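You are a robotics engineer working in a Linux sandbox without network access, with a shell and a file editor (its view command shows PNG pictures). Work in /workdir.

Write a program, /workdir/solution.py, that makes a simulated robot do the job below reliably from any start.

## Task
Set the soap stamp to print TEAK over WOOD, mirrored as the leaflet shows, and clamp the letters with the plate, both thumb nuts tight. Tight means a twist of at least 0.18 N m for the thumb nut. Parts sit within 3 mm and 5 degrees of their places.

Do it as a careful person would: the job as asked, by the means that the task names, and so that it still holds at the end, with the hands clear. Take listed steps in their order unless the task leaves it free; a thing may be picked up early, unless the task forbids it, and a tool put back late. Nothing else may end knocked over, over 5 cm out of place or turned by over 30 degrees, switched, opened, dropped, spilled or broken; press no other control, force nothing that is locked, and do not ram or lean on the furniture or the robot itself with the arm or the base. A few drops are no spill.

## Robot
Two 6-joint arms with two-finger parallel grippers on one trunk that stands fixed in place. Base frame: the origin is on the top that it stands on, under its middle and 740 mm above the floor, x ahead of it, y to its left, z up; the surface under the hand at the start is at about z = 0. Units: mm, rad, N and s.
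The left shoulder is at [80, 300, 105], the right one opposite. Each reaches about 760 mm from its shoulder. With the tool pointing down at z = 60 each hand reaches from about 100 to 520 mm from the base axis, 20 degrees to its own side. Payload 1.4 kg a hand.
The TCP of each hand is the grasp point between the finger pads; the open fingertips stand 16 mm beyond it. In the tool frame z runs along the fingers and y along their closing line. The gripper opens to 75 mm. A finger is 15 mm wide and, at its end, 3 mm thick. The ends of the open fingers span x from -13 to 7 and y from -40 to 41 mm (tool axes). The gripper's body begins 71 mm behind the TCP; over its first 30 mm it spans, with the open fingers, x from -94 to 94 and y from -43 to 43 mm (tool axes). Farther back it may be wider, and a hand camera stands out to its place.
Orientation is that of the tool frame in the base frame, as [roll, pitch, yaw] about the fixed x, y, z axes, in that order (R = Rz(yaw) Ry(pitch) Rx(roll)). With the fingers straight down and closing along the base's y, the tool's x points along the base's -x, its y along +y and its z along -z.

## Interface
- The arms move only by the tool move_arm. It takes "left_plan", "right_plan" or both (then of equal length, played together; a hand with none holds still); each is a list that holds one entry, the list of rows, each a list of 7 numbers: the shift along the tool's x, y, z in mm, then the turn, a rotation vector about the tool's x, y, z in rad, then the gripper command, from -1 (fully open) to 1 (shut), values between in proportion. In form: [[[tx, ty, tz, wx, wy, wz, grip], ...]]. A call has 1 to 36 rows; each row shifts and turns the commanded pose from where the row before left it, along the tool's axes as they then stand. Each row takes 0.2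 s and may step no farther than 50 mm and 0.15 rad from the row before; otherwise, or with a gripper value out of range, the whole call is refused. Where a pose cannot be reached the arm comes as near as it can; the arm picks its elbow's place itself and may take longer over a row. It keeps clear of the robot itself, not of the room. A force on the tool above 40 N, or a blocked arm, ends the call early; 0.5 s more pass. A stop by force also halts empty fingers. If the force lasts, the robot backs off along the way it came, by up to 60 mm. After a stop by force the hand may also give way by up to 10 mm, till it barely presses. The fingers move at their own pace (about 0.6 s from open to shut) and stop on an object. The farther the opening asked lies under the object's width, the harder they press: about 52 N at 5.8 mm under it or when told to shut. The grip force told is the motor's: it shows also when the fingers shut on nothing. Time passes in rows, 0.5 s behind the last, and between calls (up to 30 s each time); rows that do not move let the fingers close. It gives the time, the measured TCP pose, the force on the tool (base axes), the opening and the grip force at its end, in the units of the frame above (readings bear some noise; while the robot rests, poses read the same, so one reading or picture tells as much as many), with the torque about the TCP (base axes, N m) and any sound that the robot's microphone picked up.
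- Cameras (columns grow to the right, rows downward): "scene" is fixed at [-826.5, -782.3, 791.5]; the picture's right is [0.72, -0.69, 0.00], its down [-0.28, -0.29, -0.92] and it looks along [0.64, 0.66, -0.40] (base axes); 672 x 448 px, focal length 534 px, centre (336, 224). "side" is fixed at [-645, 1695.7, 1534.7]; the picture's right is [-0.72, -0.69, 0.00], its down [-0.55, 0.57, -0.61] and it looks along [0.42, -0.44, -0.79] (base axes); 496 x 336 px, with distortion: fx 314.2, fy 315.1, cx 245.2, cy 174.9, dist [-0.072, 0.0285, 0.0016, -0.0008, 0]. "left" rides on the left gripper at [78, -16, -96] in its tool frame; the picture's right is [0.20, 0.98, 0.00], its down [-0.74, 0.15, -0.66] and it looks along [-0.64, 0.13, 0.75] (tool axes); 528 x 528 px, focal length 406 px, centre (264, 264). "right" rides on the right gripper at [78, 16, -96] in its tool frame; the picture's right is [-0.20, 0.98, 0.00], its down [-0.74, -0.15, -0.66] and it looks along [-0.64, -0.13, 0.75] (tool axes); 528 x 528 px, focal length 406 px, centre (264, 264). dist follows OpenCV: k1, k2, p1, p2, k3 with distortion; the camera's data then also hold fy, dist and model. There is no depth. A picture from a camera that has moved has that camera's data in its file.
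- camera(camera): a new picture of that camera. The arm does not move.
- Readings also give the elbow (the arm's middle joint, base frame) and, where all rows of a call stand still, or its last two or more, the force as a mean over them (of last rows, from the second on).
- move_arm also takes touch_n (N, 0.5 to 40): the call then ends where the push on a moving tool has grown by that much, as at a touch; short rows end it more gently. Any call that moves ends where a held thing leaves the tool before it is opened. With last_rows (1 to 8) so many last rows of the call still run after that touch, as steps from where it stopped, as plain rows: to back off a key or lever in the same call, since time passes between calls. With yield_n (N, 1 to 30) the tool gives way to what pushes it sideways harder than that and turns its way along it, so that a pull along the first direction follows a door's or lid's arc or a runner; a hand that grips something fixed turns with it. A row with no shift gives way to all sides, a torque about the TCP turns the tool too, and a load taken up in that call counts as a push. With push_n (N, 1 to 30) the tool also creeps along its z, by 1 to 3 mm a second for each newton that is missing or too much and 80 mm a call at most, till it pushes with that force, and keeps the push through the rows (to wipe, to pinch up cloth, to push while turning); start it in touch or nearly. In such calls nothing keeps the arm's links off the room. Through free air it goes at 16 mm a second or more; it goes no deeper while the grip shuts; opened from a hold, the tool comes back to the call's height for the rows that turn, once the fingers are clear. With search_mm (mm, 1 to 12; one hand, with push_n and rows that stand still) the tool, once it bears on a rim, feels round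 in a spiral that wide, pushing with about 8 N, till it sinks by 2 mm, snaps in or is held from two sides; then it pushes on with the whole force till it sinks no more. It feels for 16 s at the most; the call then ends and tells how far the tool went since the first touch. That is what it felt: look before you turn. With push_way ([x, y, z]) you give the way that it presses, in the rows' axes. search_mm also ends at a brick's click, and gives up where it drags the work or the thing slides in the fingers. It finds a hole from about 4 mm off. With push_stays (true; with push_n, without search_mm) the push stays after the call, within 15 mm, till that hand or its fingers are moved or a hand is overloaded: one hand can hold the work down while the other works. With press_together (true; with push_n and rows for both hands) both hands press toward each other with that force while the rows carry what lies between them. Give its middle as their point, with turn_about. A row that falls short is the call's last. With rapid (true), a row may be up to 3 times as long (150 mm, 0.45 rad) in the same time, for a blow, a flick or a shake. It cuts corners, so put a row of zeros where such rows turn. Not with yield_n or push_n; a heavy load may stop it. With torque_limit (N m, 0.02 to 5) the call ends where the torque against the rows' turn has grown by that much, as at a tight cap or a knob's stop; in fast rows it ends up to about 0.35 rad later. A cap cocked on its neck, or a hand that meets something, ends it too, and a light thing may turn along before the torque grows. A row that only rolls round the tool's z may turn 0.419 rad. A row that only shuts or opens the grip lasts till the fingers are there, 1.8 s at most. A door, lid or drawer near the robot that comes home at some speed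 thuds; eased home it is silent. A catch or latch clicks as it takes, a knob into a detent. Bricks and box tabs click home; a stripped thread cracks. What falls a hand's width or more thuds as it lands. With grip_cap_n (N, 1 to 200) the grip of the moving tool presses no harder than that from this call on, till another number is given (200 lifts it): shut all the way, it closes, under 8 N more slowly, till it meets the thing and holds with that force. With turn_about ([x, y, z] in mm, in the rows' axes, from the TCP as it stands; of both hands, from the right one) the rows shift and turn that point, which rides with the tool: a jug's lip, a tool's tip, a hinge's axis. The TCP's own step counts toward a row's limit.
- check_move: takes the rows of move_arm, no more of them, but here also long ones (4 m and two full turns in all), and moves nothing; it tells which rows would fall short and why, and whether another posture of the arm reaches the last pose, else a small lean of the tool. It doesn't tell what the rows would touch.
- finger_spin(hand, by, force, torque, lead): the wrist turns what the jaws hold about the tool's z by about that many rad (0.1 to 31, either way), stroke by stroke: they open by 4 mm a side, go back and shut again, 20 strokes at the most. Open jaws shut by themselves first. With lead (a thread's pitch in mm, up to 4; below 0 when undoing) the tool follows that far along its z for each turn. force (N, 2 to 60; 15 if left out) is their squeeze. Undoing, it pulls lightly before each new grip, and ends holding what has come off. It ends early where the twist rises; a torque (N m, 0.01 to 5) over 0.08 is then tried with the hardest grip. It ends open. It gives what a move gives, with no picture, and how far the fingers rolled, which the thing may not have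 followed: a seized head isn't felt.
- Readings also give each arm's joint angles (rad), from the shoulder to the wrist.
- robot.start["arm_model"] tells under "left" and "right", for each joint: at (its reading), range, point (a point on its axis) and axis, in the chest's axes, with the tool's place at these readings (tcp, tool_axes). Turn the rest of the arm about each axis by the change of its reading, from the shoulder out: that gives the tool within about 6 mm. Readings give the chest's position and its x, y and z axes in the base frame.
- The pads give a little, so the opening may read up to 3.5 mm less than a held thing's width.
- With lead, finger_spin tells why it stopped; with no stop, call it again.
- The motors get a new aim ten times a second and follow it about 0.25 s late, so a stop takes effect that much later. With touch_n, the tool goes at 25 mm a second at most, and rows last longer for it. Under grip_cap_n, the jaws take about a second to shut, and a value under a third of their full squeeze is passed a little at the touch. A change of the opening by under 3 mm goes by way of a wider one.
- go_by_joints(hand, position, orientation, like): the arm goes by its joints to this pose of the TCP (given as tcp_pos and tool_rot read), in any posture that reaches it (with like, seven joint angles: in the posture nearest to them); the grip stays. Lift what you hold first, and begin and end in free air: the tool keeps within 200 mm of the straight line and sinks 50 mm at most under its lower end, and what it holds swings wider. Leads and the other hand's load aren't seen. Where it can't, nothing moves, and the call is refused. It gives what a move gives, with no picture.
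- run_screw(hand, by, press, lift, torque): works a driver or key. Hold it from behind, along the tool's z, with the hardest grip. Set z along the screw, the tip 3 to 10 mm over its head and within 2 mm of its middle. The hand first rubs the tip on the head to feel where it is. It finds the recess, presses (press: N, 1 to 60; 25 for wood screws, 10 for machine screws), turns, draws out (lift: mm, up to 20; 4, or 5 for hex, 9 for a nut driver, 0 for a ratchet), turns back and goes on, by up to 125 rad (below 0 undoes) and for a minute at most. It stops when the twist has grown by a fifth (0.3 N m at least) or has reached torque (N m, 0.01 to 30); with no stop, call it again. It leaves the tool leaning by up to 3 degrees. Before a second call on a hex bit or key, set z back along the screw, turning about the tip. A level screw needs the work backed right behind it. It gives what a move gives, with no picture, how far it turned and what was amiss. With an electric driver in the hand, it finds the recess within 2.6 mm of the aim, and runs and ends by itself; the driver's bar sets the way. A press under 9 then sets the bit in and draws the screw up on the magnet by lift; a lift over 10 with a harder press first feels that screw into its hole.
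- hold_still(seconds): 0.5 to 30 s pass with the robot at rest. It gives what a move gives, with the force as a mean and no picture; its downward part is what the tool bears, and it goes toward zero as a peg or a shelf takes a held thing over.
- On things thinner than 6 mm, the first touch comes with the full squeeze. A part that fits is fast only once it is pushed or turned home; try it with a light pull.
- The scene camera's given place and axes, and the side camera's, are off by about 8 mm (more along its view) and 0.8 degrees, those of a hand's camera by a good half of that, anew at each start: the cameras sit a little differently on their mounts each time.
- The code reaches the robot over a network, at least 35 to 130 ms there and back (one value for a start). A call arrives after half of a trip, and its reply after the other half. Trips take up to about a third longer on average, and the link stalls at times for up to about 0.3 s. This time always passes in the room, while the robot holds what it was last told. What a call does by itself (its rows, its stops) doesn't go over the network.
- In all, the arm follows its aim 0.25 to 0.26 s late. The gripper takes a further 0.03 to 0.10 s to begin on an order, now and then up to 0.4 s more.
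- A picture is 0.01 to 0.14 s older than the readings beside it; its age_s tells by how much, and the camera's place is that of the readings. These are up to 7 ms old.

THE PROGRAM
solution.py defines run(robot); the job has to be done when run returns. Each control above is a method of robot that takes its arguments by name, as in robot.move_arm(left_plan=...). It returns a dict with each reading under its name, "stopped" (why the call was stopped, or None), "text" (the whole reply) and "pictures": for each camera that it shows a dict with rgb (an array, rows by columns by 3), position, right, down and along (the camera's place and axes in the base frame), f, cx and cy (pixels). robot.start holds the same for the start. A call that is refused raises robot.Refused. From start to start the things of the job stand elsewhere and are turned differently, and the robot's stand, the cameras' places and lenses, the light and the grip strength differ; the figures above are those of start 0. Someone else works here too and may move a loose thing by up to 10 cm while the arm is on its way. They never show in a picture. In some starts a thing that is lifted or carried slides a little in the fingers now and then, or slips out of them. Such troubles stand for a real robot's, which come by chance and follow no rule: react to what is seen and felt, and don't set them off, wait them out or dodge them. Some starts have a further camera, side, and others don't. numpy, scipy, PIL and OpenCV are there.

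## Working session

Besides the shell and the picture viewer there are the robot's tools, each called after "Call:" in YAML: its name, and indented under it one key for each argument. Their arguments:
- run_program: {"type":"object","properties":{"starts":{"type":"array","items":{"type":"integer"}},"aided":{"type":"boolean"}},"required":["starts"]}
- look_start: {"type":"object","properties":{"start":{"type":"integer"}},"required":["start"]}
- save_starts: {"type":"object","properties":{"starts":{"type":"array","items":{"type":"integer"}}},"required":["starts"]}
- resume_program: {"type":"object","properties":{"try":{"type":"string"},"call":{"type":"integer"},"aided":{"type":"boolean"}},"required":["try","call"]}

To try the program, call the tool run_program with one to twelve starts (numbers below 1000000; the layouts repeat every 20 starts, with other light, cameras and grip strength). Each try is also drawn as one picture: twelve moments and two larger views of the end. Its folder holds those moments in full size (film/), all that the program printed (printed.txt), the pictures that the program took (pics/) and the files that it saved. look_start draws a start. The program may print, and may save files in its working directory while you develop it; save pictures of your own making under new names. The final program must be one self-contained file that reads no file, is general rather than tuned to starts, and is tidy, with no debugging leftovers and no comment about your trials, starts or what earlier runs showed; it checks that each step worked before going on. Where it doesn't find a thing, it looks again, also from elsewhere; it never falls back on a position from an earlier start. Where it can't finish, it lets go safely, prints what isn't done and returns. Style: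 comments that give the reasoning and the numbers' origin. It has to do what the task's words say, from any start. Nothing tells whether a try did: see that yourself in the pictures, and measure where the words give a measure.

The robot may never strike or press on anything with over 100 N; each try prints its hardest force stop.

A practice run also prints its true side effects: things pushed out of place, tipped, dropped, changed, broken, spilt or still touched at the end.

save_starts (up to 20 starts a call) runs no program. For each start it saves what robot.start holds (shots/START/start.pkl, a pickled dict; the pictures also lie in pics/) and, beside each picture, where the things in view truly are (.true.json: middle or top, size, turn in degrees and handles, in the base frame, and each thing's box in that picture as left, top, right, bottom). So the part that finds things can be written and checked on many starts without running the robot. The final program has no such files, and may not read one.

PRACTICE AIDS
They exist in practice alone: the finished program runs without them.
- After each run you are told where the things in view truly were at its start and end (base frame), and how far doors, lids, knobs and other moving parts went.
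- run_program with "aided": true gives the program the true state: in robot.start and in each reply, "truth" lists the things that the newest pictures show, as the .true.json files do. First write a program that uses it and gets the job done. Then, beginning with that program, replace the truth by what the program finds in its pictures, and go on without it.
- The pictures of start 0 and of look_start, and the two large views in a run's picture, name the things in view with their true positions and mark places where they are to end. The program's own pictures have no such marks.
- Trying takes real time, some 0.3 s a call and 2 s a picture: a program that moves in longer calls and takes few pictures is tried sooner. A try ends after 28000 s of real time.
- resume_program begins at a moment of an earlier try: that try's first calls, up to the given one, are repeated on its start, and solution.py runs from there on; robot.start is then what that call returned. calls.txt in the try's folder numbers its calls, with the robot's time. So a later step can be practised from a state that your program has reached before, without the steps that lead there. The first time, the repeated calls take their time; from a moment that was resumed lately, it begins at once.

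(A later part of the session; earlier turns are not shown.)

```bash
cd /workdir && cat src/e_finding.py src/f_bench.py
```

```text
# ----------------------------------------------------------------------------------------------
# Finding the parts in pictures
# ----------------------------------------------------------------------------------------------

# Halfway between the hue of each material and that of the nearest other one (wood, or the board).
HUE_LIMIT = {"blue": 0.09, "steel": -0.035, "brass": 0.09, "red": 0.2}

# The raised letters as they read on the blocks, that is mirrored: strokes 1.8 mm wide. N, I and L
# lie on the board as well and must not be mistaken for the others.
STROKES = {
    "T": [[(-5.5, 5.5), (5.5, 5.5)], [(0, 5.5), (0, -5.5)]],
    "E": [[(-5, 5.5), (4.3, 5.5), (4.3, -5.5), (-5, -5.5)], [(4.3, 0), (-3, 0)]],
    "A": [[(-5.3, -5.5), (0, 5.5), (5.3, -5.5)], [(-3, -1.4), (3, -1.4)]],
    "K": [[(4.2, 5.5), (4.2, -5.5)], [(-4.5, 5.5), (3.8, 0), (-4.5, -5.5)]],
    "W": [[(-5.7, 5.5), (-3, -5.5), (0, 2), (3, -5.5), (5.7, 5.5)]],
    "O": [[(-2.3, 5.4), (2.3, 5.4), (5.3, 2.3), (5.3, -2.3), (2.3, -5.4), (-2.3, -5.4), (-5.3, -2.3),
           (-5.3, 2.3), (-2.3, 5.4)]],
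    "D": [[(4.2, 5.5), (4.2, -5.5), (-1, -5.5), (-5.2, -2.3), (-5.2, 2.3), (-1, 5.5), (4.2, 5.5)]],
    "N": [[(-4.6, 5.5), (-4.6, -5.5), (4.6, 5.5), (4.6, -5.5)]],
    "I": [[(0, 5.5), (0, -5.5)]],
    "L": [[(3.7, 5.5), (3.7, -5.5), (-4.3, -5.5)]]}
LETTERS = "".join(STROKES)
# A letter counts as read where its votes lead by this much. One good view gives an O a lead of
# about 0.4 over a D, and the other letters over 1.
SURE = 0.4


def resting_turns(*families):
    return [[turn(yaw * DEG * Z) @ turn(np.array(tip) * DEG) for yaw in yaws] for tip, yaws in families]


# A block stands, lies on a flat side, or lies on its foot's flange with the head lower. A nut lies
# flat, leans on something, or stands on its rim.
RESTING = {
    BLOCK: resting_turns(((0, 0, 0), range(0, 180, 15)), ((0, 90, 0), range(0, 360, 15)),
                         ((96, 0, 0), range(0, 360, 15))),
    NUT: resting_turns(((0, 0, 0), [0]), *[((tip, 0, 0), range(0, 360, 30)) for tip in (20, 40, 60)],
                       ((90, 0, 0), range(0, 180, 20)))}


def evidence_of(shot, colour, view):
    """1 where a pixel has that colour, -1 where it hasn't, 0 where something covers it."""
    return np.float32(np.clip((shot.channel(colour) - HUE_LIMIT[colour]) / 0.03, -1, 1) * view)


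def search_flat(shots, shape, height, middle, extent):
    """Likely frames, best first, of the holder or the plate with its top face at that height."""
    cell = 3.0
    steps = np.arange(-extent - 120, extent + 120, cell)
    grid = np.stack([*np.meshgrid(middle[0] + steps, middle[1] + steps), np.full((len(steps),) * 2, height)], -1)
    total = np.zeros(grid.shape[:2], np.float32)
    for shot in shots:
        pixels = np.float32(shot.pixel_of(grid))
        near = np.linalg.norm(grid - shot.camera[:3, 3], axis=-1) < 520
        total += near * cv2.remap(evidence_of(shot, shape.colour, shot.open_view()), pixels[..., 0], pixels[..., 1],
                                  cv2.INTER_LINEAR)
    total = np.clip(total, -1, 1)
    kernel_grid = np.stack(np.meshgrid(*[np.arange(-40, 41) * cell] * 2), -1)
    half, top = shape.corners.max(0)[:2], shape.corners[:, 2].max()
    found = []
    for yaw in np.arange(0, 180, 4) * DEG:
        outside = (np.abs(kernel_grid @ turn(yaw * Z)[:2, :2]) - half).max(-1)
        kernel = np.float32(np.where(outside < 0, 1, -0.7 * (outside > 3) * (outside < 18)))
        _, score, _, (column, row) = cv2.minMaxLoc(cv2.matchTemplate(total, kernel, cv2.TM_CCORR))
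        found.append((score / (outside < 0).sum(), lying_flat(*grid[row + 40, column + 40] - top * Z, yaw)))
    return sorted(found, key=lambda entry: -entry[0])


def read_letter(shot, frame, view):
    """How well each letter, at each quarter turn, matches the block's top face (correlation)."""
    ray = unit(inverse(frame)[:3, 3] - BODY_TOP * Z)
    steps = np.arange(-32, 33) / 4
    face = np.stack([*np.meshgrid(steps, steps), np.full((len(steps),) * 2, BODY_TOP)], -1)
    pixels = np.float32(shot.project(frame, face))
    inner = slice(6, -6)
    scores = np.zeros((len(LETTERS), 4))
    if ray[2] < 0.3 or shot.look_up(view, pixels[inner, inner].reshape(-1, 2)).mean() < 0.97:
        return scores
    seen = cv2.remap(shot.rgb[..., :2].sum(2), pixels[..., 0], pixels[..., 1], cv2.INTER_LINEAR)
    seen = np.log(np.minimum(seen, np.float32(np.percentile(seen[inner, inner], 85))) + 20)     # without glints
    # A raised stroke hides a strip of the face behind it, and a far one is blurred.
    hidden = -ray[:2] / ray[2] * (LETTER_TOP - 0.3 - BODY_TOP)
    blur = 4 * frame[2, 3] / shot.focal * 0.9
    for (index, letter), quarter in itertools.product(enumerate(LETTERS), range(4)):
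        drawn = np.full(seen.shape, 255, np.uint8)
        for stroke, share in itertools.product(STROKES[letter], np.linspace(0, 1, 2 + int(norm(hidden)))):
            corners = np.array(stroke) @ turn(quarter * np.pi / 2 * Z)[:2, :2].T + share * hidden
            cv2.polylines(drawn, [np.int32((corners * 4 + 32) * 16)], False, 0, 6, shift=4)
        drawn = cv2.GaussianBlur(np.float32(drawn), (0, 0), blur)[inner, inner]
        scores[index, quarter] = cv2.matchTemplate(seen, drawn, cv2.TM_CCOEFF_NORMED).max()
    return np.clip(scores, 0, 0.95)


class Sighting:
    """A part as one picture shows it. Its frame is in the base frame."""

    def __init__(self, shot, shape, fit, view):
        self.shape, self.share, self.frame = shape, fit.share, shot.camera @ fit.frame
        self.middle = apply(self.frame, shape.middle)
        self.distance = norm(self.middle - shot.camera[:3, 3])
        self.in_view = shot.look_up(view, shot.project(fit.frame, shape.edges[:, :3])).mean()
        self.votes, self.merit = np.zeros((len(LETTERS), 4)), fit.share
        if shape is BLOCK:
            scores = read_letter(shot, fit.frame, view)
            # Log-likelihoods. Far, slanting and badly fitted faces are misread, so they count less.
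            steepness = unit(inverse(fit.frame)[:3, 3] - BODY_TOP * Z)[2]
            self.votes = -np.log(1 - scores ** 2) * (
                ramp(steepness, 0.35, 0.7) * ramp(self.distance, 420, 270) * ramp(fit.share, 0.35, 0.7))
            # A letter's top points along the foot.
            crosswise = scores[:, 1::2].max() > max(0.6, scores[:, ::2].max() + 0.08)
            self.merit += 0.25 * max(0, scores[:, ::2].max() - 0.5) - 0.3 * crosswise
        self.worth = self.merit * self.in_view ** 2 / self.distance


def sight(shot, shape, frame, view):
    """Fits a part that rests near this frame: its height and tilt are known better than its place."""
    tilt_spread = 0.15 if shape is NUT and frame[2, 2] < 0.99 else 0.03
    sightings = []
    # The flanges hardly show in a silhouette, so a standing block is tried both ways.
    for guess in [frame] + [spun(frame, np.pi / 2)] * int(shape is BLOCK and frame[2, 2] > 0.9):
        to_base = np.kron(np.eye(2), guess[:3, :3])
        trust = to_base.T @ weights(5, 5, 2.5, tilt_spread, tilt_spread, 0.15) @ to_base
        guess = shot.seen_from_here(guess)
        fit = fit_shape(shot, shape, guess, trust, 8 if guess[2, 3] > 200 else 14, view, restarts=2)
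        sightings.append(Sighting(shot, shape, fit, view))
    best = max(sightings, key=lambda sighting: sighting.merit)
    best.votes[:, ::2] += 3 * (best.share - min(s.share for s in sightings)) * ramp(best.distance, 420, 270)
    return best


def find_plate(shot, view, guess=None):
    """The plate, at the guess or wherever else the picture shows it; None if it doesn't."""
    def guesses():
        if guess is not None:
            yield guess
        middle = shot.point_at(shot.centre + (0, -100), RESTS_TOP)
        for score, frame in search_flat([shot], PLATE, RESTS_TOP, middle, 200)[:1]:
            if score > 0.2:
                yield frame

    for frame in guesses():
        fit = fit_shape(shot, PLATE, shot.seen_from_here(frame), weights(8, 8, 5, 0.06, 0.04, 0.06), 25, view, restarts=8)
        dbg("fit", "plate", shot, PLATE, fit, shot.seen_from_here(frame))  #DBG
        if fit.share > 0.6 and fit.matched > 40:
            return Sighting(shot, PLATE, fit, view)
    return None


def silhouette_matches(shot, shape, evidence, pixel, ground_at):
    """For each way of resting, the frame whose silhouette covers most of the colour near this pixel."""
    ground = ground_at(shot.point_at(pixel, BOARD_TOP + 12))
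    scale = min(1.0, 1.2 * apply(inverse(shot.camera), shot.point_at(pixel, ground + 12))[2] / shot.focal)
    to_patch = np.c_[scale * np.eye(2), 60 - scale * pixel]
    patch = cv2.warpAffine(evidence, to_patch, (120, 120))
    if shape is BLOCK:      # the dark letter is a part of it
        patch = cv2.morphologyEx(patch, cv2.MORPH_CLOSE, np.ones((5, 5), np.uint8))
    else:                   # only the dark bore tells which way a nut leans
        red = np.log(cv2.warpAffine(shot.rgb[..., 0], to_patch, (120, 120), borderValue=255) + 10)
        square = np.ones((11, 11), np.uint8)
        inside = cv2.erode(cv2.morphologyEx(patch, cv2.MORPH_CLOSE, square), square) > 0
        patch[inside & (cv2.morphologyEx(red, cv2.MORPH_BLACKHAT, square) > 0.4)] = -1
    results = []
    for family in RESTING[shape]:
        tried = []
        for rotation in family:
            height = ground - ((shape.corners - shape.middle) @ rotation[2]).min()
            frame = pose(shot.point_at(pixel, height) - rotation @ shape.middle, rotation)
            drawn = np.zeros((76, 76), np.float32)
            parts = [(solid, 1) for solid in shape.solids]
            if shape is NUT and apply(inverse(frame), shot.camera[:3, 3])[2] > 60:
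                parts.append((shape.edges[shape.edges[:, 12] == RIM, :3], -2))
            for solid, value in parts:
                corners = (shot.project(shot.seen_from_here(frame), solid) - pixel) * scale + 38
                cv2.fillConvexPoly(drawn, cv2.convexHull(np.int32(corners * 16)), value, shift=4)
            _, score, _, place = cv2.minMaxLoc(cv2.matchTemplate(patch, drawn, cv2.TM_CCORR))
            moved = shot.point_at(pixel + (np.array(place) - 22) / scale, height) - shot.point_at(pixel, height)
            tried.append((score, score / max(np.abs(drawn).sum(), 1), shifted(frame, moved)))
        results.append(max(tried, key=lambda entry: entry[0]))
    return sorted(results, key=lambda entry: -entry[0])


def find_parts(shot, shape, view, ground_at):
    """All blocks, or all nuts, that the picture shows within 420 mm."""
    evidence = evidence_of(shot, shape.colour, view)
    sightings = []
    for _ in range(14):
        depth = cv2.distanceTransform(np.uint8(cv2.GaussianBlur(evidence, (0, 0), 1) > 0.3), cv2.DIST_L2, 3)
        _, radius, _, pixel = cv2.minMaxLoc(depth)
        if radius < 3:
            break
        pixel = np.array(pixel, float)
        distance = norm(shot.point_at(pixel, BOARD_TOP + 12) - shot.camera[:3, 3])
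        done = cv2.circle(shot.blank(), tuple(pixel.astype(int)), int(radius + 3), 1, -1)
        if distance < 420 and radius * distance / shot.focal > 2.5:
            matches = silhouette_matches(shot, shape, evidence, pixel, ground_at)
            seen = [(score / matches[0][0], sight(shot, shape, frame, view)) for score, filled, frame in matches
                    if filled > 0.25 and score > 0.8 * matches[0][0]]
            seen = [(score + s.merit + 0.15 * (s.frame[2, 2] > 0.98), s) for score, s in seen if s.share > 0.35]
            if seen:
                sightings.append(max(seen, key=lambda entry: entry[0])[1])
                done |= shot.cover([(shot.seen_from_here(sightings[-1].frame), shape)], 5)
        evidence[done > 0] = np.minimum(evidence[done > 0], 0)
    return sightings
# ----------------------------------------------------------------------------------------------
# What is known to lie on the bench
# ----------------------------------------------------------------------------------------------

SEARCH_RANGE = 370.0        # mm from the camera, within which no part is overlooked


def hand_points(opening):
    """Points all over the hand (tool frame), each with the room that it needs in a fourth column.

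    The room grows away from the fingertips, since the hand's tilt is only known to 2 degrees or so.
    """
    points = []
    sections = FINGER_SECTIONS[::-1]
    for z in (16, 13, 9, 5, 0, -6, -13, -21, -32, -45, -58):
        far, near, thick = (np.interp(z, sections[:, 0], sections[:, i]) for i in (1, 2, 3))
        points += [(x, sign * (opening / 2 + outwards), z, (16 - z) / 30) for sign in (-1, 1)
                   for x in np.linspace(far, near, 4 if z > -10 else 5) for outwards in (0, thick)]
    points += [(x, y, -71, 4) for x in np.linspace(-94, 94, 13) for y in np.linspace(-43, 43, 6)]
    points += [(x, y, z, 6) for x in (-94, -47, 0, 47, 98) for y in (-43, 0, 43) for z in (-101, -135)]
    points += [(-WRIST_TO_TCP[0], 0, z, 45) for z in (-140, -180, -220)]
    return np.array(points)


class Thing:
    """A block, a nut or the plate."""

    def __init__(self, shape, frame):
        self.shape, self.frame, self.worth = shape, frame, 0.0
        self.votes = np.zeros((len(LETTERS), 4))        # for each letter at each quarter turn of the frame
        self.in_place = False       # put where it is to end
        self.looks = []             # poses of the tool from which it was looked at closely
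        self.bad_grips = []         # arms and poses of the tool with which it could not be taken

    @property
    def middle(self):
        return apply(self.frame, self.shape.middle)

    @property
    def upright(self):
        return self.frame[2, 2] > 0.97

    @property
    def letter(self):
        return LETTERS[self.votes.max(1).argmax()] if self.votes.any() else None

    @property
    def symmetric(self):
        return self.letter in ("O", "N", "I")

    @property
    def lead(self):
        """By how much its letter, this way round, leads all other readings."""
        rivals = self.votes.copy()
        rivals[self.votes.max(1).argmax(), ::2 if self.symmetric else 4] = 0
        return self.votes.max() - rivals.max()

    @property
    def known(self):
        return self.shape is not BLOCK or self.lead > SURE

    def absorb(self, sighting, newest_counts=False):
        """Takes over what a picture shows, where that is better than what was known."""
        count = {BLOCK: 4, NUT: 12, PLATE: 2}[self.shape]
        twins = [spun(sighting.frame, 2 * np.pi * i / count) for i in range(count)]
        steps = int(np.argmin([norm(difference(self.frame, twin)[3:]) for twin in twins]))
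        alike = norm(difference(self.frame, twins[steps])[3:]) < 0.5
        if newest_counts or sighting.worth > 0.9 * self.worth:
            self.frame, self.worth = twins[steps], sighting.worth
            self.votes *= alike
        elif not alike:
            return
        if self.shape is BLOCK:
            # Older votes fade, so that good views can overrule them.
            self.votes = self.votes * (1 - 0.1 * min(sighting.votes.max(), 2)) + np.roll(sighting.votes, -steps, 1)
            best = self.votes[self.votes.max(1).argmax()]
            quarter = int((best[:2] + best[2:] if self.symmetric else best).argmax())
            self.frame, self.votes = spun(self.frame, quarter * np.pi / 2), np.roll(self.votes, -quarter, 1)


class Bench:
    """The fixtures, placed by the holder's frame, and the loose things among them."""

    def __init__(self):
        self.holder, self.things = None, []
        self.fixtures = [(pose(30 * Z), (56, 56, 70)), (pose((-15, 0, 300)), (45, 35, 300))]       # the mast
        self.fixtures += [(pose(base * (1, 1, 0)), (50, 50, 90)) for base in BASE.values()]
        # The places to search: all within the arms' reach.
        self.cells = np.array([(x, y, 20.0) for x in range(80, 720, 30) for y in range(-540, 541, 30)
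                               if np.hypot(x - 60, abs(y) - 300) < 680])
        self.searched = np.zeros(len(self.cells), bool)
        self.last_loss = np.array([350.0, 0, 0])        # a search spreads from here

    def search_anew(self, around=None):
        room = self.obstacles(fixtures_only=True)
        self.searched = np.array([room(np.r_[cell + 20 * Z, 0][None]) < 8 for cell in self.cells])
        self.last_loss = self.last_loss if around is None else around
        for thing in self.things:
            thing.looks = thing.looks[-1:]

    def set_holder(self, frame):
        self.holder = frame
        self.leaflet = frame @ pose((0, LEAFLET_Y, -HOLDER_TOP), turn(-LEAFLET_LEAN * X))
        length, depth, height = HOLDER_SIZE
        slope = LEAFLET_HEIGHT / np.cos(LEAFLET_LEAN)
        self.fixtures[4:] = [
            (frame @ pose((0, BOARD_Y, -HOLDER_TOP)), (BOARD_SIZE[0] / 2, BOARD_SIZE[1] / 2, BOARD_TOP)),
            (frame @ pose(-height * Z), (length / 2, depth / 2, height)),
            (frame @ pose(-height * Z), (length / 2 + 12, 22, 7)), (frame @ pose(-height * Z), (52, depth / 2 + 12, 7)),
            (self.leaflet @ pose((0, 35, slope / 2)), (LEAFLET_WIDTH / 2 + 6, 40, slope / 2 + 6)),
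            (frame @ pose((0, LEAFLET_Y + 125, 0)), (LEAFLET_WIDTH / 2 + 6, 75, 110))]
        for side in (-1, 1):
            self.fixtures += [(frame @ pose(side * STUD_X * X), (3, 3, STUD_TOP)),
                              (frame @ pose((side * RESTS_X, RESTS_Y, -HOLDER_TOP)), (6, 46, RESTS_TOP))]

    def ground_at(self, point):
        """Height of what a thing would rest on there."""
        for plate in self.all(PLATE):
            if (np.abs(apply(inverse(plate.frame), point)[:2]) < PLATE.corners.max(0)[:2] - 4).all():
                return plate.frame[2, 3] + PLATE_SIZE[2]
        x, y, _ = apply(inverse(self.holder), point)
        if abs(x) < HOLDER_SIZE[0] / 2 - 4 and abs(y) < HOLDER_SIZE[1] / 2 - 4:
            return HOLDER_TOP
        return BOARD_TOP if self.inside_board(point) > 0 else 0.0

    def at_rest(self, thing, eye):
        """The thing's frame, brought down to the ground along the line of sight if it is near it."""
        frame = thing.frame
        if thing.upright:
            level = turn(np.cross(frame[:3, 2], Z)) @ frame[:3, :3]
            frame = pose(thing.middle - level @ thing.shape.middle, level)
        gap = apply(frame, thing.shape.corners)[:, 2].min() - self.ground_at(thing.middle)
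        ray = unit(thing.middle - eye)
        return shifted(frame, ray * gap / max(-ray[2], 0.5)) if abs(gap) < 4.5 else frame

    def inside_board(self, point):
        return (np.array(BOARD_SIZE) / 2 - np.abs(apply(inverse(self.holder), point)[:2] - (0, BOARD_Y))).min()

    def all(self, shape):
        return [thing for thing in self.things if thing.shape is shape]

    def loose(self, shape):
        return [thing for thing in self.all(shape) if not thing.in_place]

    def obstacles(self, ignoring=None, fixtures_only=False):
        """Returns a function that gives the least room left round points of four columns."""
        boxes = list(self.fixtures)
        for thing in self.things:
            if thing is not ignoring and not fixtures_only:
                solids = thing.shape.solids if thing.shape is BLOCK else [thing.shape.corners]
                boxes += [(thing.frame @ pose((s.max(0) + s.min(0)) / 2), np.ptp(s, axis=0) / 2 + 0.3) for s in solids]
        into = np.array([inverse(frame)[:3] for frame, _ in boxes])
        halves = np.array([half for _, half in boxes], float)

        def room(points):
            middle = points[:, :3].mean(0)
            extent = np.linalg.norm(points[:, :3] - middle, axis=1).max() + points[:, 3].max() + 30
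            near = (np.abs(into[..., :3] @ middle + into[..., 3]) - halves).max(1) < extent
            beyond = np.abs(into[near, :, :3] @ points[:, :3].T + into[near, :, 3:]) - halves[near, :, None]
            distance = np.linalg.norm(np.maximum(beyond, 0), axis=1) + np.minimum(beyond.max(1), 0)
            return (np.minimum(distance.min(0, initial=np.inf), points[:, 2]) - points[:, 3]).min()

        return room

    def behind_leaflet(self, eye, points):
        eye, points = apply(inverse(self.leaflet), eye), apply(inverse(self.leaflet), np.atleast_2d(points))
        crossing = eye + (points - eye) * eye[1] / np.minimum(eye[1] - points[:, 1:2], -1e-6)
        return (points[:, 1] > -5) & (np.abs(crossing[:, 0]) < LEAFLET_WIDTH / 2 + 15)

    def take_in(self, shot, view, target=None):
        """Brings the things up to date with a picture. Returns whether it shows the target."""
        eye, found = shot.camera[:3, 3], False
        if target in self.loose(PLATE):
            sighting = find_plate(shot, view, target.frame)
            found = sighting is not None
            if found:
                target.absorb(sighting, True)
        for shape in (BLOCK, NUT):
            unseen = self.loose(shape)
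            settled = [thing for thing in self.all(shape) if thing.in_place]
            if target in unseen:
                sighting = sight(shot, shape, self.at_rest(target, eye), view)
                found = sighting.share > 0.7 and sighting.in_view > 0.5
                if found:
                    target.absorb(sighting, True)
                    unseen.remove(target)
                    settled.append(target)
            rest = view & (shot.cover([(shot.seen_from_here(thing.frame), shape) for thing in settled], 13) == 0)
            for sighting in sorted(find_parts(shot, shape, rest, self.ground_at), key=lambda s: -s.worth):
                if (self.behind_leaflet(eye, sighting.middle)[0]
                        or any(norm(thing.middle - sighting.middle) < 15 for thing in settled)):
                    continue
                thing = min(unseen, key=lambda t: norm(t.middle - sighting.middle), default=None)
                # Errors of the camera's pose grow with the distance; so did those of the earlier sighting.
                if thing is None or norm(thing.middle - sighting.middle) > 14 + 0.04 * sighting.distance:
                    crowded = any(norm(t.middle - sighting.middle) < 16 for t in self.all(shape))
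                    if sighting.merit < 0.6 or sighting.in_view < 0.6 or crowded:
                        continue
                    thing = Thing(shape, sighting.frame)
                    self.things.append(thing)
                else:
                    unseen.remove(thing)
                trusted = thing is target and sighting.share > 0.5
                thing.absorb(sighting, trusted)
                found |= trusted
            self.forget_missing(shot, view, unseen)
        self.searched |= (shot.look_up(shot.well_inside(view), shot.pixel_of(self.cells))
                          & ~self.behind_leaflet(eye, self.cells)
                          & (np.linalg.norm(self.cells - eye, axis=1) < SEARCH_RANGE))
        return found

    def forget_missing(self, shot, view, things):
        """Drops things whose place is in plain view and shows nothing of their colour."""
        for thing in things:
            frame = shot.seen_from_here(thing.frame)
            place = shot.paint(shot.blank(), frame, thing.shape.solids) > 0
            whole = shot.look_up(view, shot.project(frame, thing.shape.edges[:, :3])).mean() > 0.85
            if whole and place.any() and norm(frame[:3, 3]) < 340:
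                if (shot.channel(thing.shape.colour, shot.rgb[place]) > HUE_LIMIT[thing.shape.colour]).mean() < 0.08:
                    self.things.remove(thing)
                    if thing.known:
                        self.search_anew(thing.middle)

    def free_spots(self, ignoring):
        """Places seen to be empty, flat, and off the board's edge."""
        room = self.obstacles(ignoring)
        spots = [np.r_[cell[:2], self.ground_at(cell)] for cell in self.cells[self.cells[:, 0] < 480]
                 if abs(self.inside_board(cell)) > 24]
        ring = np.c_[np.vstack([(0, 0), polygon(0, 0, 16, 6), polygon(0, 0, 32, 14)]), np.full(21, 6), np.zeros(21)]
        return [spot for spot in spots if spot[2] <= BOARD_TOP and room(ring + np.r_[spot, 0]) > 2.5]
```

```bash
cd /workdir && cat src/g_arm.py src/h_plan.py
```

```text
# ----------------------------------------------------------------------------------------------
# An arm
# ----------------------------------------------------------------------------------------------

TRAVEL_HEIGHT = 72.0        # for the lowest point in the hand: the set letters reach up to 53 mm
SAFE_MARGIN = 0.035         # rad from a joint's limit; the commanded pose is known to about 0.01


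# Where an arm truly is differs from its readings by offsets of the six joints, a nudge of the tool
# and a nudge of the whole arm. Gravity bends the shoulder down and tips the trunk a little.
USUAL_ERRORS = np.r_[0, 0.015, 0, 0, 0, 0, 1.3, 0, -1.5, 0, 0, 0, 0, 0, 0, 0, -0.014, 0]
ERROR_SPREADS = np.r_[[0.025] * 6, [0.8] * 3, [0.003] * 3, 5, 3, 2, 0.005, 0.01, 0.015]


class Setback(Exception):
    """A step went wrong, but can be begun anew."""


class Arm:
    """Poses are true ones, as well as the calibration knows them, unless they are called readings."""

    def __init__(self, robot, side, bench):
        self.robot, self.side, self.bench = robot, side, bench
        self.errors = USUAL_ERRORS
        self.hand, self.white = inverse(MOUNT[side]), np.ones(3)
        self.order = -1.0                   # the gripper's command
        self.held, self.grip = None, None   # the thing in the hand, and the tool's pose in its frame
        self.take_readings(robot.start)
        self.aim = self.reading             # the reading that the present command should give
        self.astray = False                 # whether the last move ended far from its aim
        self.open_shot = None               # any picture with the fingers open

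    def take_readings(self, reply):
        position, angles = reply[self.side + "_tcp_pos"], reply[self.side + "_tool_rot"]
        self.reading = pose(position, Rotation.from_euler("xyz", angles).as_matrix())
        self.width = reply[self.side + "_width"]
        self.force, self.torque = np.array(reply[self.side + "_ft_force"]), np.array(reply[self.side + "_torque"])

    def tool_at(self, joints, errors=None):
        errors = self.errors if errors is None else errors
        return nudged(nudged(np.eye(4), errors[12:]) @ forward(self.side, joints + errors[:6]), errors[6:12])

    def joints_for(self, tools):
        of_tool, of_arm = (inverse(nudged(np.eye(4), nudge)) for nudge in (self.errors[6:12], self.errors[12:]))
        return backward(self.side, of_arm @ tools @ of_tool) - self.errors[:6]

    @property
    def joints(self):
        return backward(self.side, self.reading)

    @property
    def tool(self):
        return self.tool_at(self.joints)

    @property
    def load(self):
        """The frame of the thing in the hand."""
        return self.tool @ inverse(self.grip)

    @property
    def dropped(self):
        return self.held is not None and self.width < 6

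    def margin(self, tools):
        joints = self.joints_for(tools)
        return np.minimum(joints - LOWEST, HIGHEST - joints).min(-1)

    def keeps_off_robot(self, tools):
        """Whether the forearm stays clear of the mast, and the hand of the other arm."""
        other = BASE[self.side][:2] * (1, -1)
        wrists = tools[..., :3, 3] - tools[..., :3, :3] @ WRIST_TO_TCP
        room = np.minimum(*(np.linalg.norm(place[..., :2] - other, axis=-1) for place in (wrists, tools[..., :3, 3])))
        return (room > 220) & (self.joints_for(tools)[..., 0] < 80 * DEG)

    def outline(self, opening=None):
        """The points of the hand and of what it holds, in the tool's frame."""
        points = hand_points(self.width if opening is None else opening)
        if self.held is None:
            return points
        load = apply(inverse(self.grip), np.vstack([self.held.shape.corners, self.held.shape.edges[::5, :3]]))
        return np.vstack([points, np.c_[load, np.zeros(len(load))]])

    # Pictures

    def shoot(self):
        shot = Shot(self.robot.camera(camera=self.side)["pictures"][self.side], self.side, self.width, self.white)
        self.reading = shot.reading @ inverse(MOUNT[self.side])
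        self.place_camera(shot)
        return shot

    def place_camera(self, shot):
        shot.hand = self.hand
        shot.joints = backward(self.side, shot.reading @ inverse(MOUNT[self.side]))
        shot.camera = self.tool_at(shot.joints) @ inverse(self.hand)

    # Moves

    def send(self, rows, pressing=False, **options):
        """Plays rows, 36 to a call. Returns the last reply; its "stopped" tells of an early end."""
        for start in range(0, len(rows), 36):
            part = [[float(value) for value in row] for row in rows[start:start + 36]]
            reply = self.robot.move_arm(**{self.side + "_plan": [part]}, **options)
            self.take_readings(reply)
            way = [self.aim]
            for row in part:
                way += [nudged(way[-1], np.array(row[:6]) * share) for share in np.linspace(0, 1, 9)[1:]]
            if reply["stopped"]:    # the command stays on the rows' line, as far as the tool got
                self.aim = min(way, key=lambda there: norm(difference(there, self.reading) * (1, 1, 1, 300, 300, 300)))
                break
            self.aim = way[-1]
        # The soft joints come to rest about 1 mm off at random, and more with a load. So the aim
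        # is drawn only part of the way to where they rest, unless the arm has found its own way.
        lag = difference(self.aim, self.reading)
        dbg("lag", self, lag, reply)  #DBG
        self.astray = norm(lag[:3]) > 14 or norm(lag[3:]) > 0.07
        self.aim = nudged(self.aim, lag * (1 if self.astray else 0 if pressing else 0.4))
        return reply

    def rows_through(self, readings, pace):
        """Rows from the commanded pose through these poses, slower at both ends. Pace is in mm a row."""
        poses = [self.aim, *readings]
        steps = [difference(a, b) for a, b in zip(poses, poses[1:])]
        lengths = np.r_[0, np.cumsum([max(norm(s[:3]), 300 * norm(s[3:]), 1e-6) for s in steps])]
        marks = [0.0]
        while marks[-1] < lengths[-1]:
            marks.append(marks[-1] + min(pace, 6 + 0.7 * marks[-1], 4 + 0.45 * (lengths[-1] - marks[-1])))
        rows, here = [], self.aim
        for mark in np.array(marks[1:]) * lengths[-1] / marks[-1]:
            i = min(np.searchsorted(lengths, mark, side="right"), len(steps)) - 1
            there = nudged(poses[i], steps[i] * (mark - lengths[i]) / (lengths[i + 1] - lengths[i]))
            rows.append([*difference(here, there), self.order])
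            here = there
        return rows

    def glide(self, *tools, pace=12.0, **options):
        """A short move in straight lines. Returns whether it ended at a touch."""
        if self.margin(np.array(tools)).min() < 0:
            raise Setback("that pose is out of reach")
        rows = self.rows_through([forward(self.side, self.joints_for(tool)) for tool in tools], pace)
        stopped = self.send(rows + [[0] * 6 + [self.order]], **options)["stopped"]
        if stopped and ("touch_n" not in options or self.dropped):
            raise Setback(stopped)
        return bool(stopped)

    def relax(self):
        """Takes the command back to where the tool is, so that it presses on nothing."""
        self.glide(self.tool, pace=4, pressing=True)

    def order_opening(self, opening):
        """The fingers go to that opening during the next move."""
        self.order = float(np.clip(1 - opening / (FULL_OPENING / 2), -1, 1))

    def set_opening(self, opening):
        self.order_opening(opening)
        self.send([[0] * 6 + [self.order]], pressing=True)

    def raised(self, joints, points, height=TRAVEL_HEIGHT):
        """Joint angles step by step up to that height: straight up, or else from the shoulder."""
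        way = [joints]
        while len(way) < 40:
            tool = self.tool_at(way[-1])
            lacking = height - (apply(tool, points[:, :3])[:, 2] - points[:, 3]).min()
            if lacking < 1:
                break
            higher = shifted(tool, min(lacking, 8) * Z)
            way.append(self.joints_for(higher) if self.margin(higher) > SAFE_MARGIN else way[-1] - (0, 0.015, 0, 0, 0, 0))
        return way

    def route(self, goal, opening=None):
        """Joint angles up, over and down to the goal that keep off all known things, or None."""
        points, room = self.outline(opening), self.bench.obstacles(self.held)
        # Within a few millimetres sideways there is no need to go up first.
        height = TRAVEL_HEIGHT if norm((goal - self.tool)[:2, 3]) > 45 or norm(difference(self.tool, goal)[3:]) > 0.3 else 0
        up, down = self.raised(self.joints, points, height), self.raised(self.joints_for(goal), points, height)[::-1]

        def room_at(joints):
            return room(np.c_[apply(self.tool_at(joints), points[:, :3]), points[:, 3]])

        def drawn_in(joints, radius):
            middle = backward(self.side, pose(BASE[self.side] + (radius, 0, 50), DOWN))
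            return np.r_[joints[0], middle[1:5], joints[5]]

        if any(room_at(joints) < min(1.0, room_at(end) - 1) for way, end in ((up, up[0]), (down, down[-1])) for joints in way):
            return None
        needed = min(10, room_at(up[-1]) - 1, room_at(down[0]) - 1)
        detours = [[]] + [[drawn_in(joints, radius) for joints in ends] for radius in (300, 230, 150)
                          for ends in ([down[0]], [up[-1]], [up[-1], down[0]])]
        for detour in detours:
            corners, over = [up[-1], *detour, down[0]], []
            for a, b in zip(corners, corners[1:]):
                over += [self.raised(joints, points, height)[-1]
                         for joints in np.linspace(a, b, 2 + int(np.abs(b - a).max() / 0.05))[1:]]
            if all(room_at(joints) > needed for joints in over):
                return up[1:] + over + down[1:]
        return None

    def travel(self, goal, opening=None):
        way = self.route(goal, opening) if self.margin(goal) > 0 else None
        if way is None:
            raise Setback("there is no free way")
        rows = self.rows_through([forward(self.side, joints) for joints in way], 42.0 if self.held is None else 30.0)
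        reply = self.send(rows + [[0] * 6 + [self.order]] * 2)
        if reply["stopped"] or self.astray:
            raise Setback(reply["stopped"] or "the arm does not get there")

    def facing(self, azimuth, radius, height):
        """Fingers down at a place round the arm's base; the azimuth counts towards the other arm."""
        swing = turn(HANDED[self.side] * azimuth * DEG * Z)
        return pose(BASE[self.side] * (1, 1, 0) + swing @ (radius, 0, height), swing @ DOWN)

    def park(self):
        """Out of the other arm's way, and clear of the work."""
        goal = self.facing(-40, 170, 160)
        if norm(self.tool[:3, 3] - goal[:3, 3]) > 40:
            self.travel(goal)
# ----------------------------------------------------------------------------------------------
# Choosing grips, places to change the grip, and points of view
# ----------------------------------------------------------------------------------------------

PAD = np.array([-1.5, 0.0, 11.0])       # middle of the part of the pads that grips, in the tool's frame
STRAIGHT = 18.0                         # mm that the hand comes straight along its fingers


class Grips:
    """The ways to hold a shape: poses of the tool in its frame, and how much each is disliked."""

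    def __init__(self, yaws, pitches, asides, height, width, corners):
        self.width, self.opening = width, width + 13
        choices = np.array(list(itertools.product(yaws, pitches, asides)), float)
        self.pitch = choices[:, 1] * DEG
        self.dislike = np.abs(choices[:, 1]) / 40 + np.abs(choices[:, 2]) / 10
        self.corners = corners
        self.poses = np.array([pose(turn(yaw * DEG * Z) @ (aside, 0, height), turn(yaw * DEG * Z) @ turn(pitch * DEG * Y) @ DOWN)
                               @ pose(-PAD) for yaw, pitch, aside in choices])
        self.setting_down = np.array([self.leaning(grip) for grip in self.poses])

    def leaning(self, grip):
        """The tool's pose, over a spot, that sets the part upright on it.

        Tilted by over 40 degrees the hand's body would meet the ground. So the part may be let go
        on an edge of its sole, leaning by up to 16 degrees; it would topple only at 25.
        """
        axis = np.cross(grip[:3, 2], -Z)
        lean = turn(unit(axis) * np.clip(np.arccos(np.clip(-grip[2, 2], -1, 1)) - 38 * DEG, 0, 16 * DEG))
        return pose(-(self.corners @ lean[2]).min() * Z, lean) @ grip


# The tips go 12 mm down a block, and 9 mm down a nut's wheel, across two of its flats.
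GRIPS = {BLOCK: Grips(range(0, 360, 90), [0] + [sign * pitch for sign in (-1, 1) for pitch in (8, 16, 24, 34, 44, 50, 56, 70, 84, 96, 110)],
                      (0, -3, 3, -5.5, 5.5), BODY_TOP - 7, BODY, BLOCK.corners),
         NUT: Grips(range(15, 360, 30), [0] + [sign * pitch for sign in (-1, 1) for pitch in (8, 16, 28, 40, 52)],
                    (PAD[0] * -1,), NUT_HEIGHT - 4, 2 * NUT_RADIUS * np.cos(15 * DEG), NUT.corners),
         PLATE: Grips((0, 180), (0, -8, 8, -16, 16), (0, -8, 8), PLATE_SIZE[2] / 2, PLATE_SIZE[1], PLATE.corners)}


def strain(arm, tools, ways):
    """Cost of coming near the joints' limits at these poses, or on the way in; infinite beyond them.

    Each of the ways makes the poses on the way from the poses at its end.
    """
    margin = np.min([arm.margin(tools)] + [arm.margin(way(tools)) for way in ways], axis=0)
    return np.where((margin > SAFE_MARGIN) & arm.keeps_off_robot(tools), 8 * np.maximum(0.2 - margin, 0), np.inf)


def drawn_back(tools):
    return tools @ pose(-STRAIGHT * Z)


def moved_by(offset):
    return lambda tools: pose(offset) @ tools


def crowding(room, points, tool, ways, needed=1.2):
    """Cost of the hand's coming near other things at this pose or on the way in."""
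    least = np.inf
    for there in [tool] + [way(tool) for way in ways]:
        least = min(least, room(np.c_[apply(there, points[:, :3]), points[:, 3]]))
        if least < needed:
            return np.inf
    return 0.4 * max(0, 5 - least)


class Goal:
    """Where a part is to end: frames that are as good as one another, and the way in to them."""

    def __init__(self, frames, ways, opening, steepest):
        self.frames, self.ways, self.opening, self.steepest = frames, ways, opening, steepest

    def costs(self, arm, room, grips):
        """For each of these grips, the cost of the best frame and which one that is."""
        points = hand_points(self.opening)
        tools = np.array(self.frames)[:, None] @ grips
        costs = strain(arm, tools, self.ways) + np.where(-grips[:, 2, 2] > np.cos(self.steepest), 0, np.inf)
        best = costs.argmin(0)
        costs = costs.min(0)
        for i in np.flatnonzero(np.isfinite(costs)):
            costs[i] += crowding(room, points, tools[best[i], i], self.ways)
        return costs, best


class Planner:
    """Plans one carry of a thing: to its goal, or to a spot from which that is nearer."""

    CHANGE = 3.0        # the cost of setting a thing down and taking it anew

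    def __init__(self, arms, bench, thing, goal):
        self.arms, self.bench, self.thing, self.goal = arms, bench, thing, goal
        self.grips, self.room = GRIPS[thing.shape], bench.obstacles(thing)
        self.points = hand_points(self.grips.opening)
        self.finals = {arm: goal.costs(arm, self.room, self.grips.poses)[0] + self.grips.dislike for arm in arms}

    def pick_costs(self, arm, frame):
        tools = frame @ self.grips.poses
        costs = strain(arm, tools, [drawn_back]) + 0.5 * (1 + tools[:, 2, 2]) + np.where(tools[:, 2, 2] < -0.5, 0, np.inf)
        for i in np.flatnonzero(np.isfinite(costs)):
            costs[i] += crowding(self.room, self.points, tools[i], [drawn_back])
        for side, bad in self.thing.bad_grips:
            alike = np.einsum("nij,ij->n", tools[:, :3, :3], bad[:3, :3]) > 2.9
            costs += 2.5 * alike * (side == arm.side and norm(bad[:3, 3] - frame[:3, 3]) < 50)
        return costs

    def choose_grip(self):
        """Returns the arm, its grip and whether that reaches the goal; None where no hand can take the thing."""
        picks = {arm: self.pick_costs(arm, self.thing.frame) for arm in self.arms}
        cost, arm, index = min(((picks[arm][i] + self.finals[arm][i], arm, i) for arm in self.arms
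                                for i in [np.argmin(picks[arm] + self.finals[arm])]), key=lambda entry: entry[0])
        direct = True
        if cost > self.CHANGE:
            choices = [(arm, i, picks[arm][i] + self.grips.dislike[i]) for arm in self.arms
                       for i in self.varied(picks[arm] + self.grips.dislike)]
            relay = self.choose_spot([(arm, self.grips.poses[i], cost) for arm, i, cost in choices])
            if relay is not None and relay[0] + self.CHANGE < cost:
                cost, (arm, index, _), direct = relay[0], choices[relay[1]], False
        return (arm, self.grips.poses[index], direct) if np.isfinite(cost) else None

    def varied(self, costs):
        """The grip of least cost for each turn of the tool."""
        groups = costs.reshape(-1, len(costs) // len(np.unique(self.grips.poses[:, :3, :3].round(3), axis=0)))
        return [row * groups.shape[1] + groups[row].argmin() for row in np.argsort(groups.min(1))[:40]
                if np.isfinite(groups[row].min())]

    def choose_spot(self, holds):
        """For holds of (arm, grip, cost so far): the best total cost, which hold, and the tool's pose."""
        spots = np.array([pose(spot, turn(yaw * DEG * Z)) for spot in self.bench.free_spots(self.thing)
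                          for yaw in range(0, 360, 15 if self.thing.shape is BLOCK else 20)])
        onward = [(arm, i) for arm in self.arms for i in self.varied(self.finals[arm])[:6]]
        if not onward or not holds:
            return None
        after = np.array([strain(arm, spots @ self.grips.poses[i], [drawn_back]) + self.finals[arm][i] for arm, i in onward])
        # Where the goal can't be reached from a spot, a spot near one from which it can is the next best.
        good = spots[np.isfinite(after.min(0)), :3, 3][::7]
        remote = np.linalg.norm(spots[:, None, :3, 3] - good, axis=-1).min(1, initial=900)
        rest = np.minimum(after.min(0), 3 * self.CHANGE + remote / 50)
        detour = np.linalg.norm(spots[:, :3, 3] - self.goal.frames[0][:3, 3], axis=1) / 400
        options = []
        for number, (arm, grip, cost) in enumerate(holds):
            ways = [(self.grips.leaning(grip), rest)] if grip[2, 2] < -0.5 else []
            if not self.thing.upright:      # it may also be laid down again as it lay, in a better place
                lying = pose(rotation=self.thing.frame[:3, :3])
                lying[2, 3] = -(self.thing.shape.corners @ lying[2, :3]).min()
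                ways.append((lying @ grip, None))
            for over_spot, still in ways:
                tools = spots @ over_spot
                if still is None:
                    still = 8 * self.CHANGE + remote / 50 + self.standing_up(arm, spots @ lying)
                total = cost + strain(arm, tools, [drawn_back, moved_by(15 * Z)]) + still + detour
                options += [(total[i], number, i, tools[i], still is rest) for i in np.argsort(total)[:60] if np.isfinite(total[i])]
        best = None
        for total, number, i, tool, upright in sorted(options, key=lambda option: option[0])[:400]:
            if best is not None and total > best[0]:
                break
            total += crowding(self.room, self.points, tool, [drawn_back, moved_by(15 * Z)])
            if upright and np.isfinite(total + after[:, i].min()):
                total += crowding(self.room, self.points, spots[i] @ self.grips.poses[onward[after[:, i].argmin()][1]], [drawn_back])
            if np.isfinite(total) and (best is None or total < best[0]):
                best = total, number, tool
        return best

    def standing_up(self, arm, frames):
        """Strain of the best slanting grip on a lying thing at each of these frames."""
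        slanting = [grip for grip in self.grips.poses[np.isclose(np.abs(self.grips.pitch), 50 * DEG)][::3]
                    if (frames[0] @ grip)[2, 2] < -0.68]
        return np.min([strain(arm, frames @ grip, [drawn_back]) for grip in slanting] or [0 * frames[:, 0, 0]], axis=0)


# Poses of the tool that have the origin in view, a little under the fingertips in the picture.
VIEWS = {side: np.array([
    pose(rotation=turn(yaw * DEG * Z) @ turn(-tilt * DEG * Y) @ turn(lean * DEG * X) @ DOWN)
    @ pose(-MOUNT[side][:3, 3] - distance * np.array([-np.sin(24 * DEG), 0, np.cos(24 * DEG)]))
    for yaw in range(0, 360, 15) for tilt in (-30, -15, 0, 15, 30, 45) for lean in (-20, 0, 20)
    for distance in (200, 235, 280, 340)]) for side in HANDED}


def choose_view(arms, bench, point, normal=Z, earlier=(), steepness=1.0, searching=False):
    """An arm and a pose for a look at a point: close, facing the normal, unlike the earlier poses.

    In a search it is rather the pose that shows most of what has not been searched.
    """
    options = []
    for arm in arms:
        tools = pose(point) @ VIEWS[arm.side]
        cameras = tools @ inverse(arm.hand)
        rays = cameras[:, :3, 3] - point
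        costs = (strain(arm, tools, []) + 4 * steepness * (1 - unit(rays) @ normal)
                 + 0.25 * np.abs(arm.joints_for(tools) - arm.joints).max(1)
                 + np.where(tools[:, 2, 3] > TRAVEL_HEIGHT + 18, 0, np.inf))
        costs += -3 * newly_seen(arm, bench, cameras) if searching else np.linalg.norm(rays, axis=1) / 100
        for other in earlier:
            costs += 3 * np.exp(2.5 * (np.einsum("nij,ij->n", tools[:, :3, :3], other[:3, :3]) - 3))
        options += [(costs[i], arm, tools[i]) for i in np.argsort(costs)[:150] if np.isfinite(costs[i])]
    room, points = bench.obstacles(), hand_points(FULL_OPENING)
    for _, arm, tool in sorted(options, key=lambda option: option[0]):
        if (room(np.c_[apply(tool, points[:, :3]), points[:, 3]]) > 18
                and not bench.behind_leaflet((tool @ inverse(arm.hand))[:3, 3], point)[0]):
            return arm, tool
    return None, None


def newly_seen(arm, bench, cameras):
    """For each pose of the camera, how many unsearched cells it shows, as a share of the most."""
    seen = np.einsum("nci,nij->ncj", bench.cells[~bench.searched] - cameras[:, None, :3, 3], cameras[:, :3, :3])
    shot = arm.open_shot
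    pixels = shot.project(np.eye(4), seen.reshape(-1, 3))
    shown = shot.look_up(shot.well_inside(shot.open_view()), pixels).reshape(seen.shape[:2])
    counts = (shown & (np.linalg.norm(seen, axis=2) < SEARCH_RANGE)).sum(1)
    return counts / max(counts.max(), 1)
```

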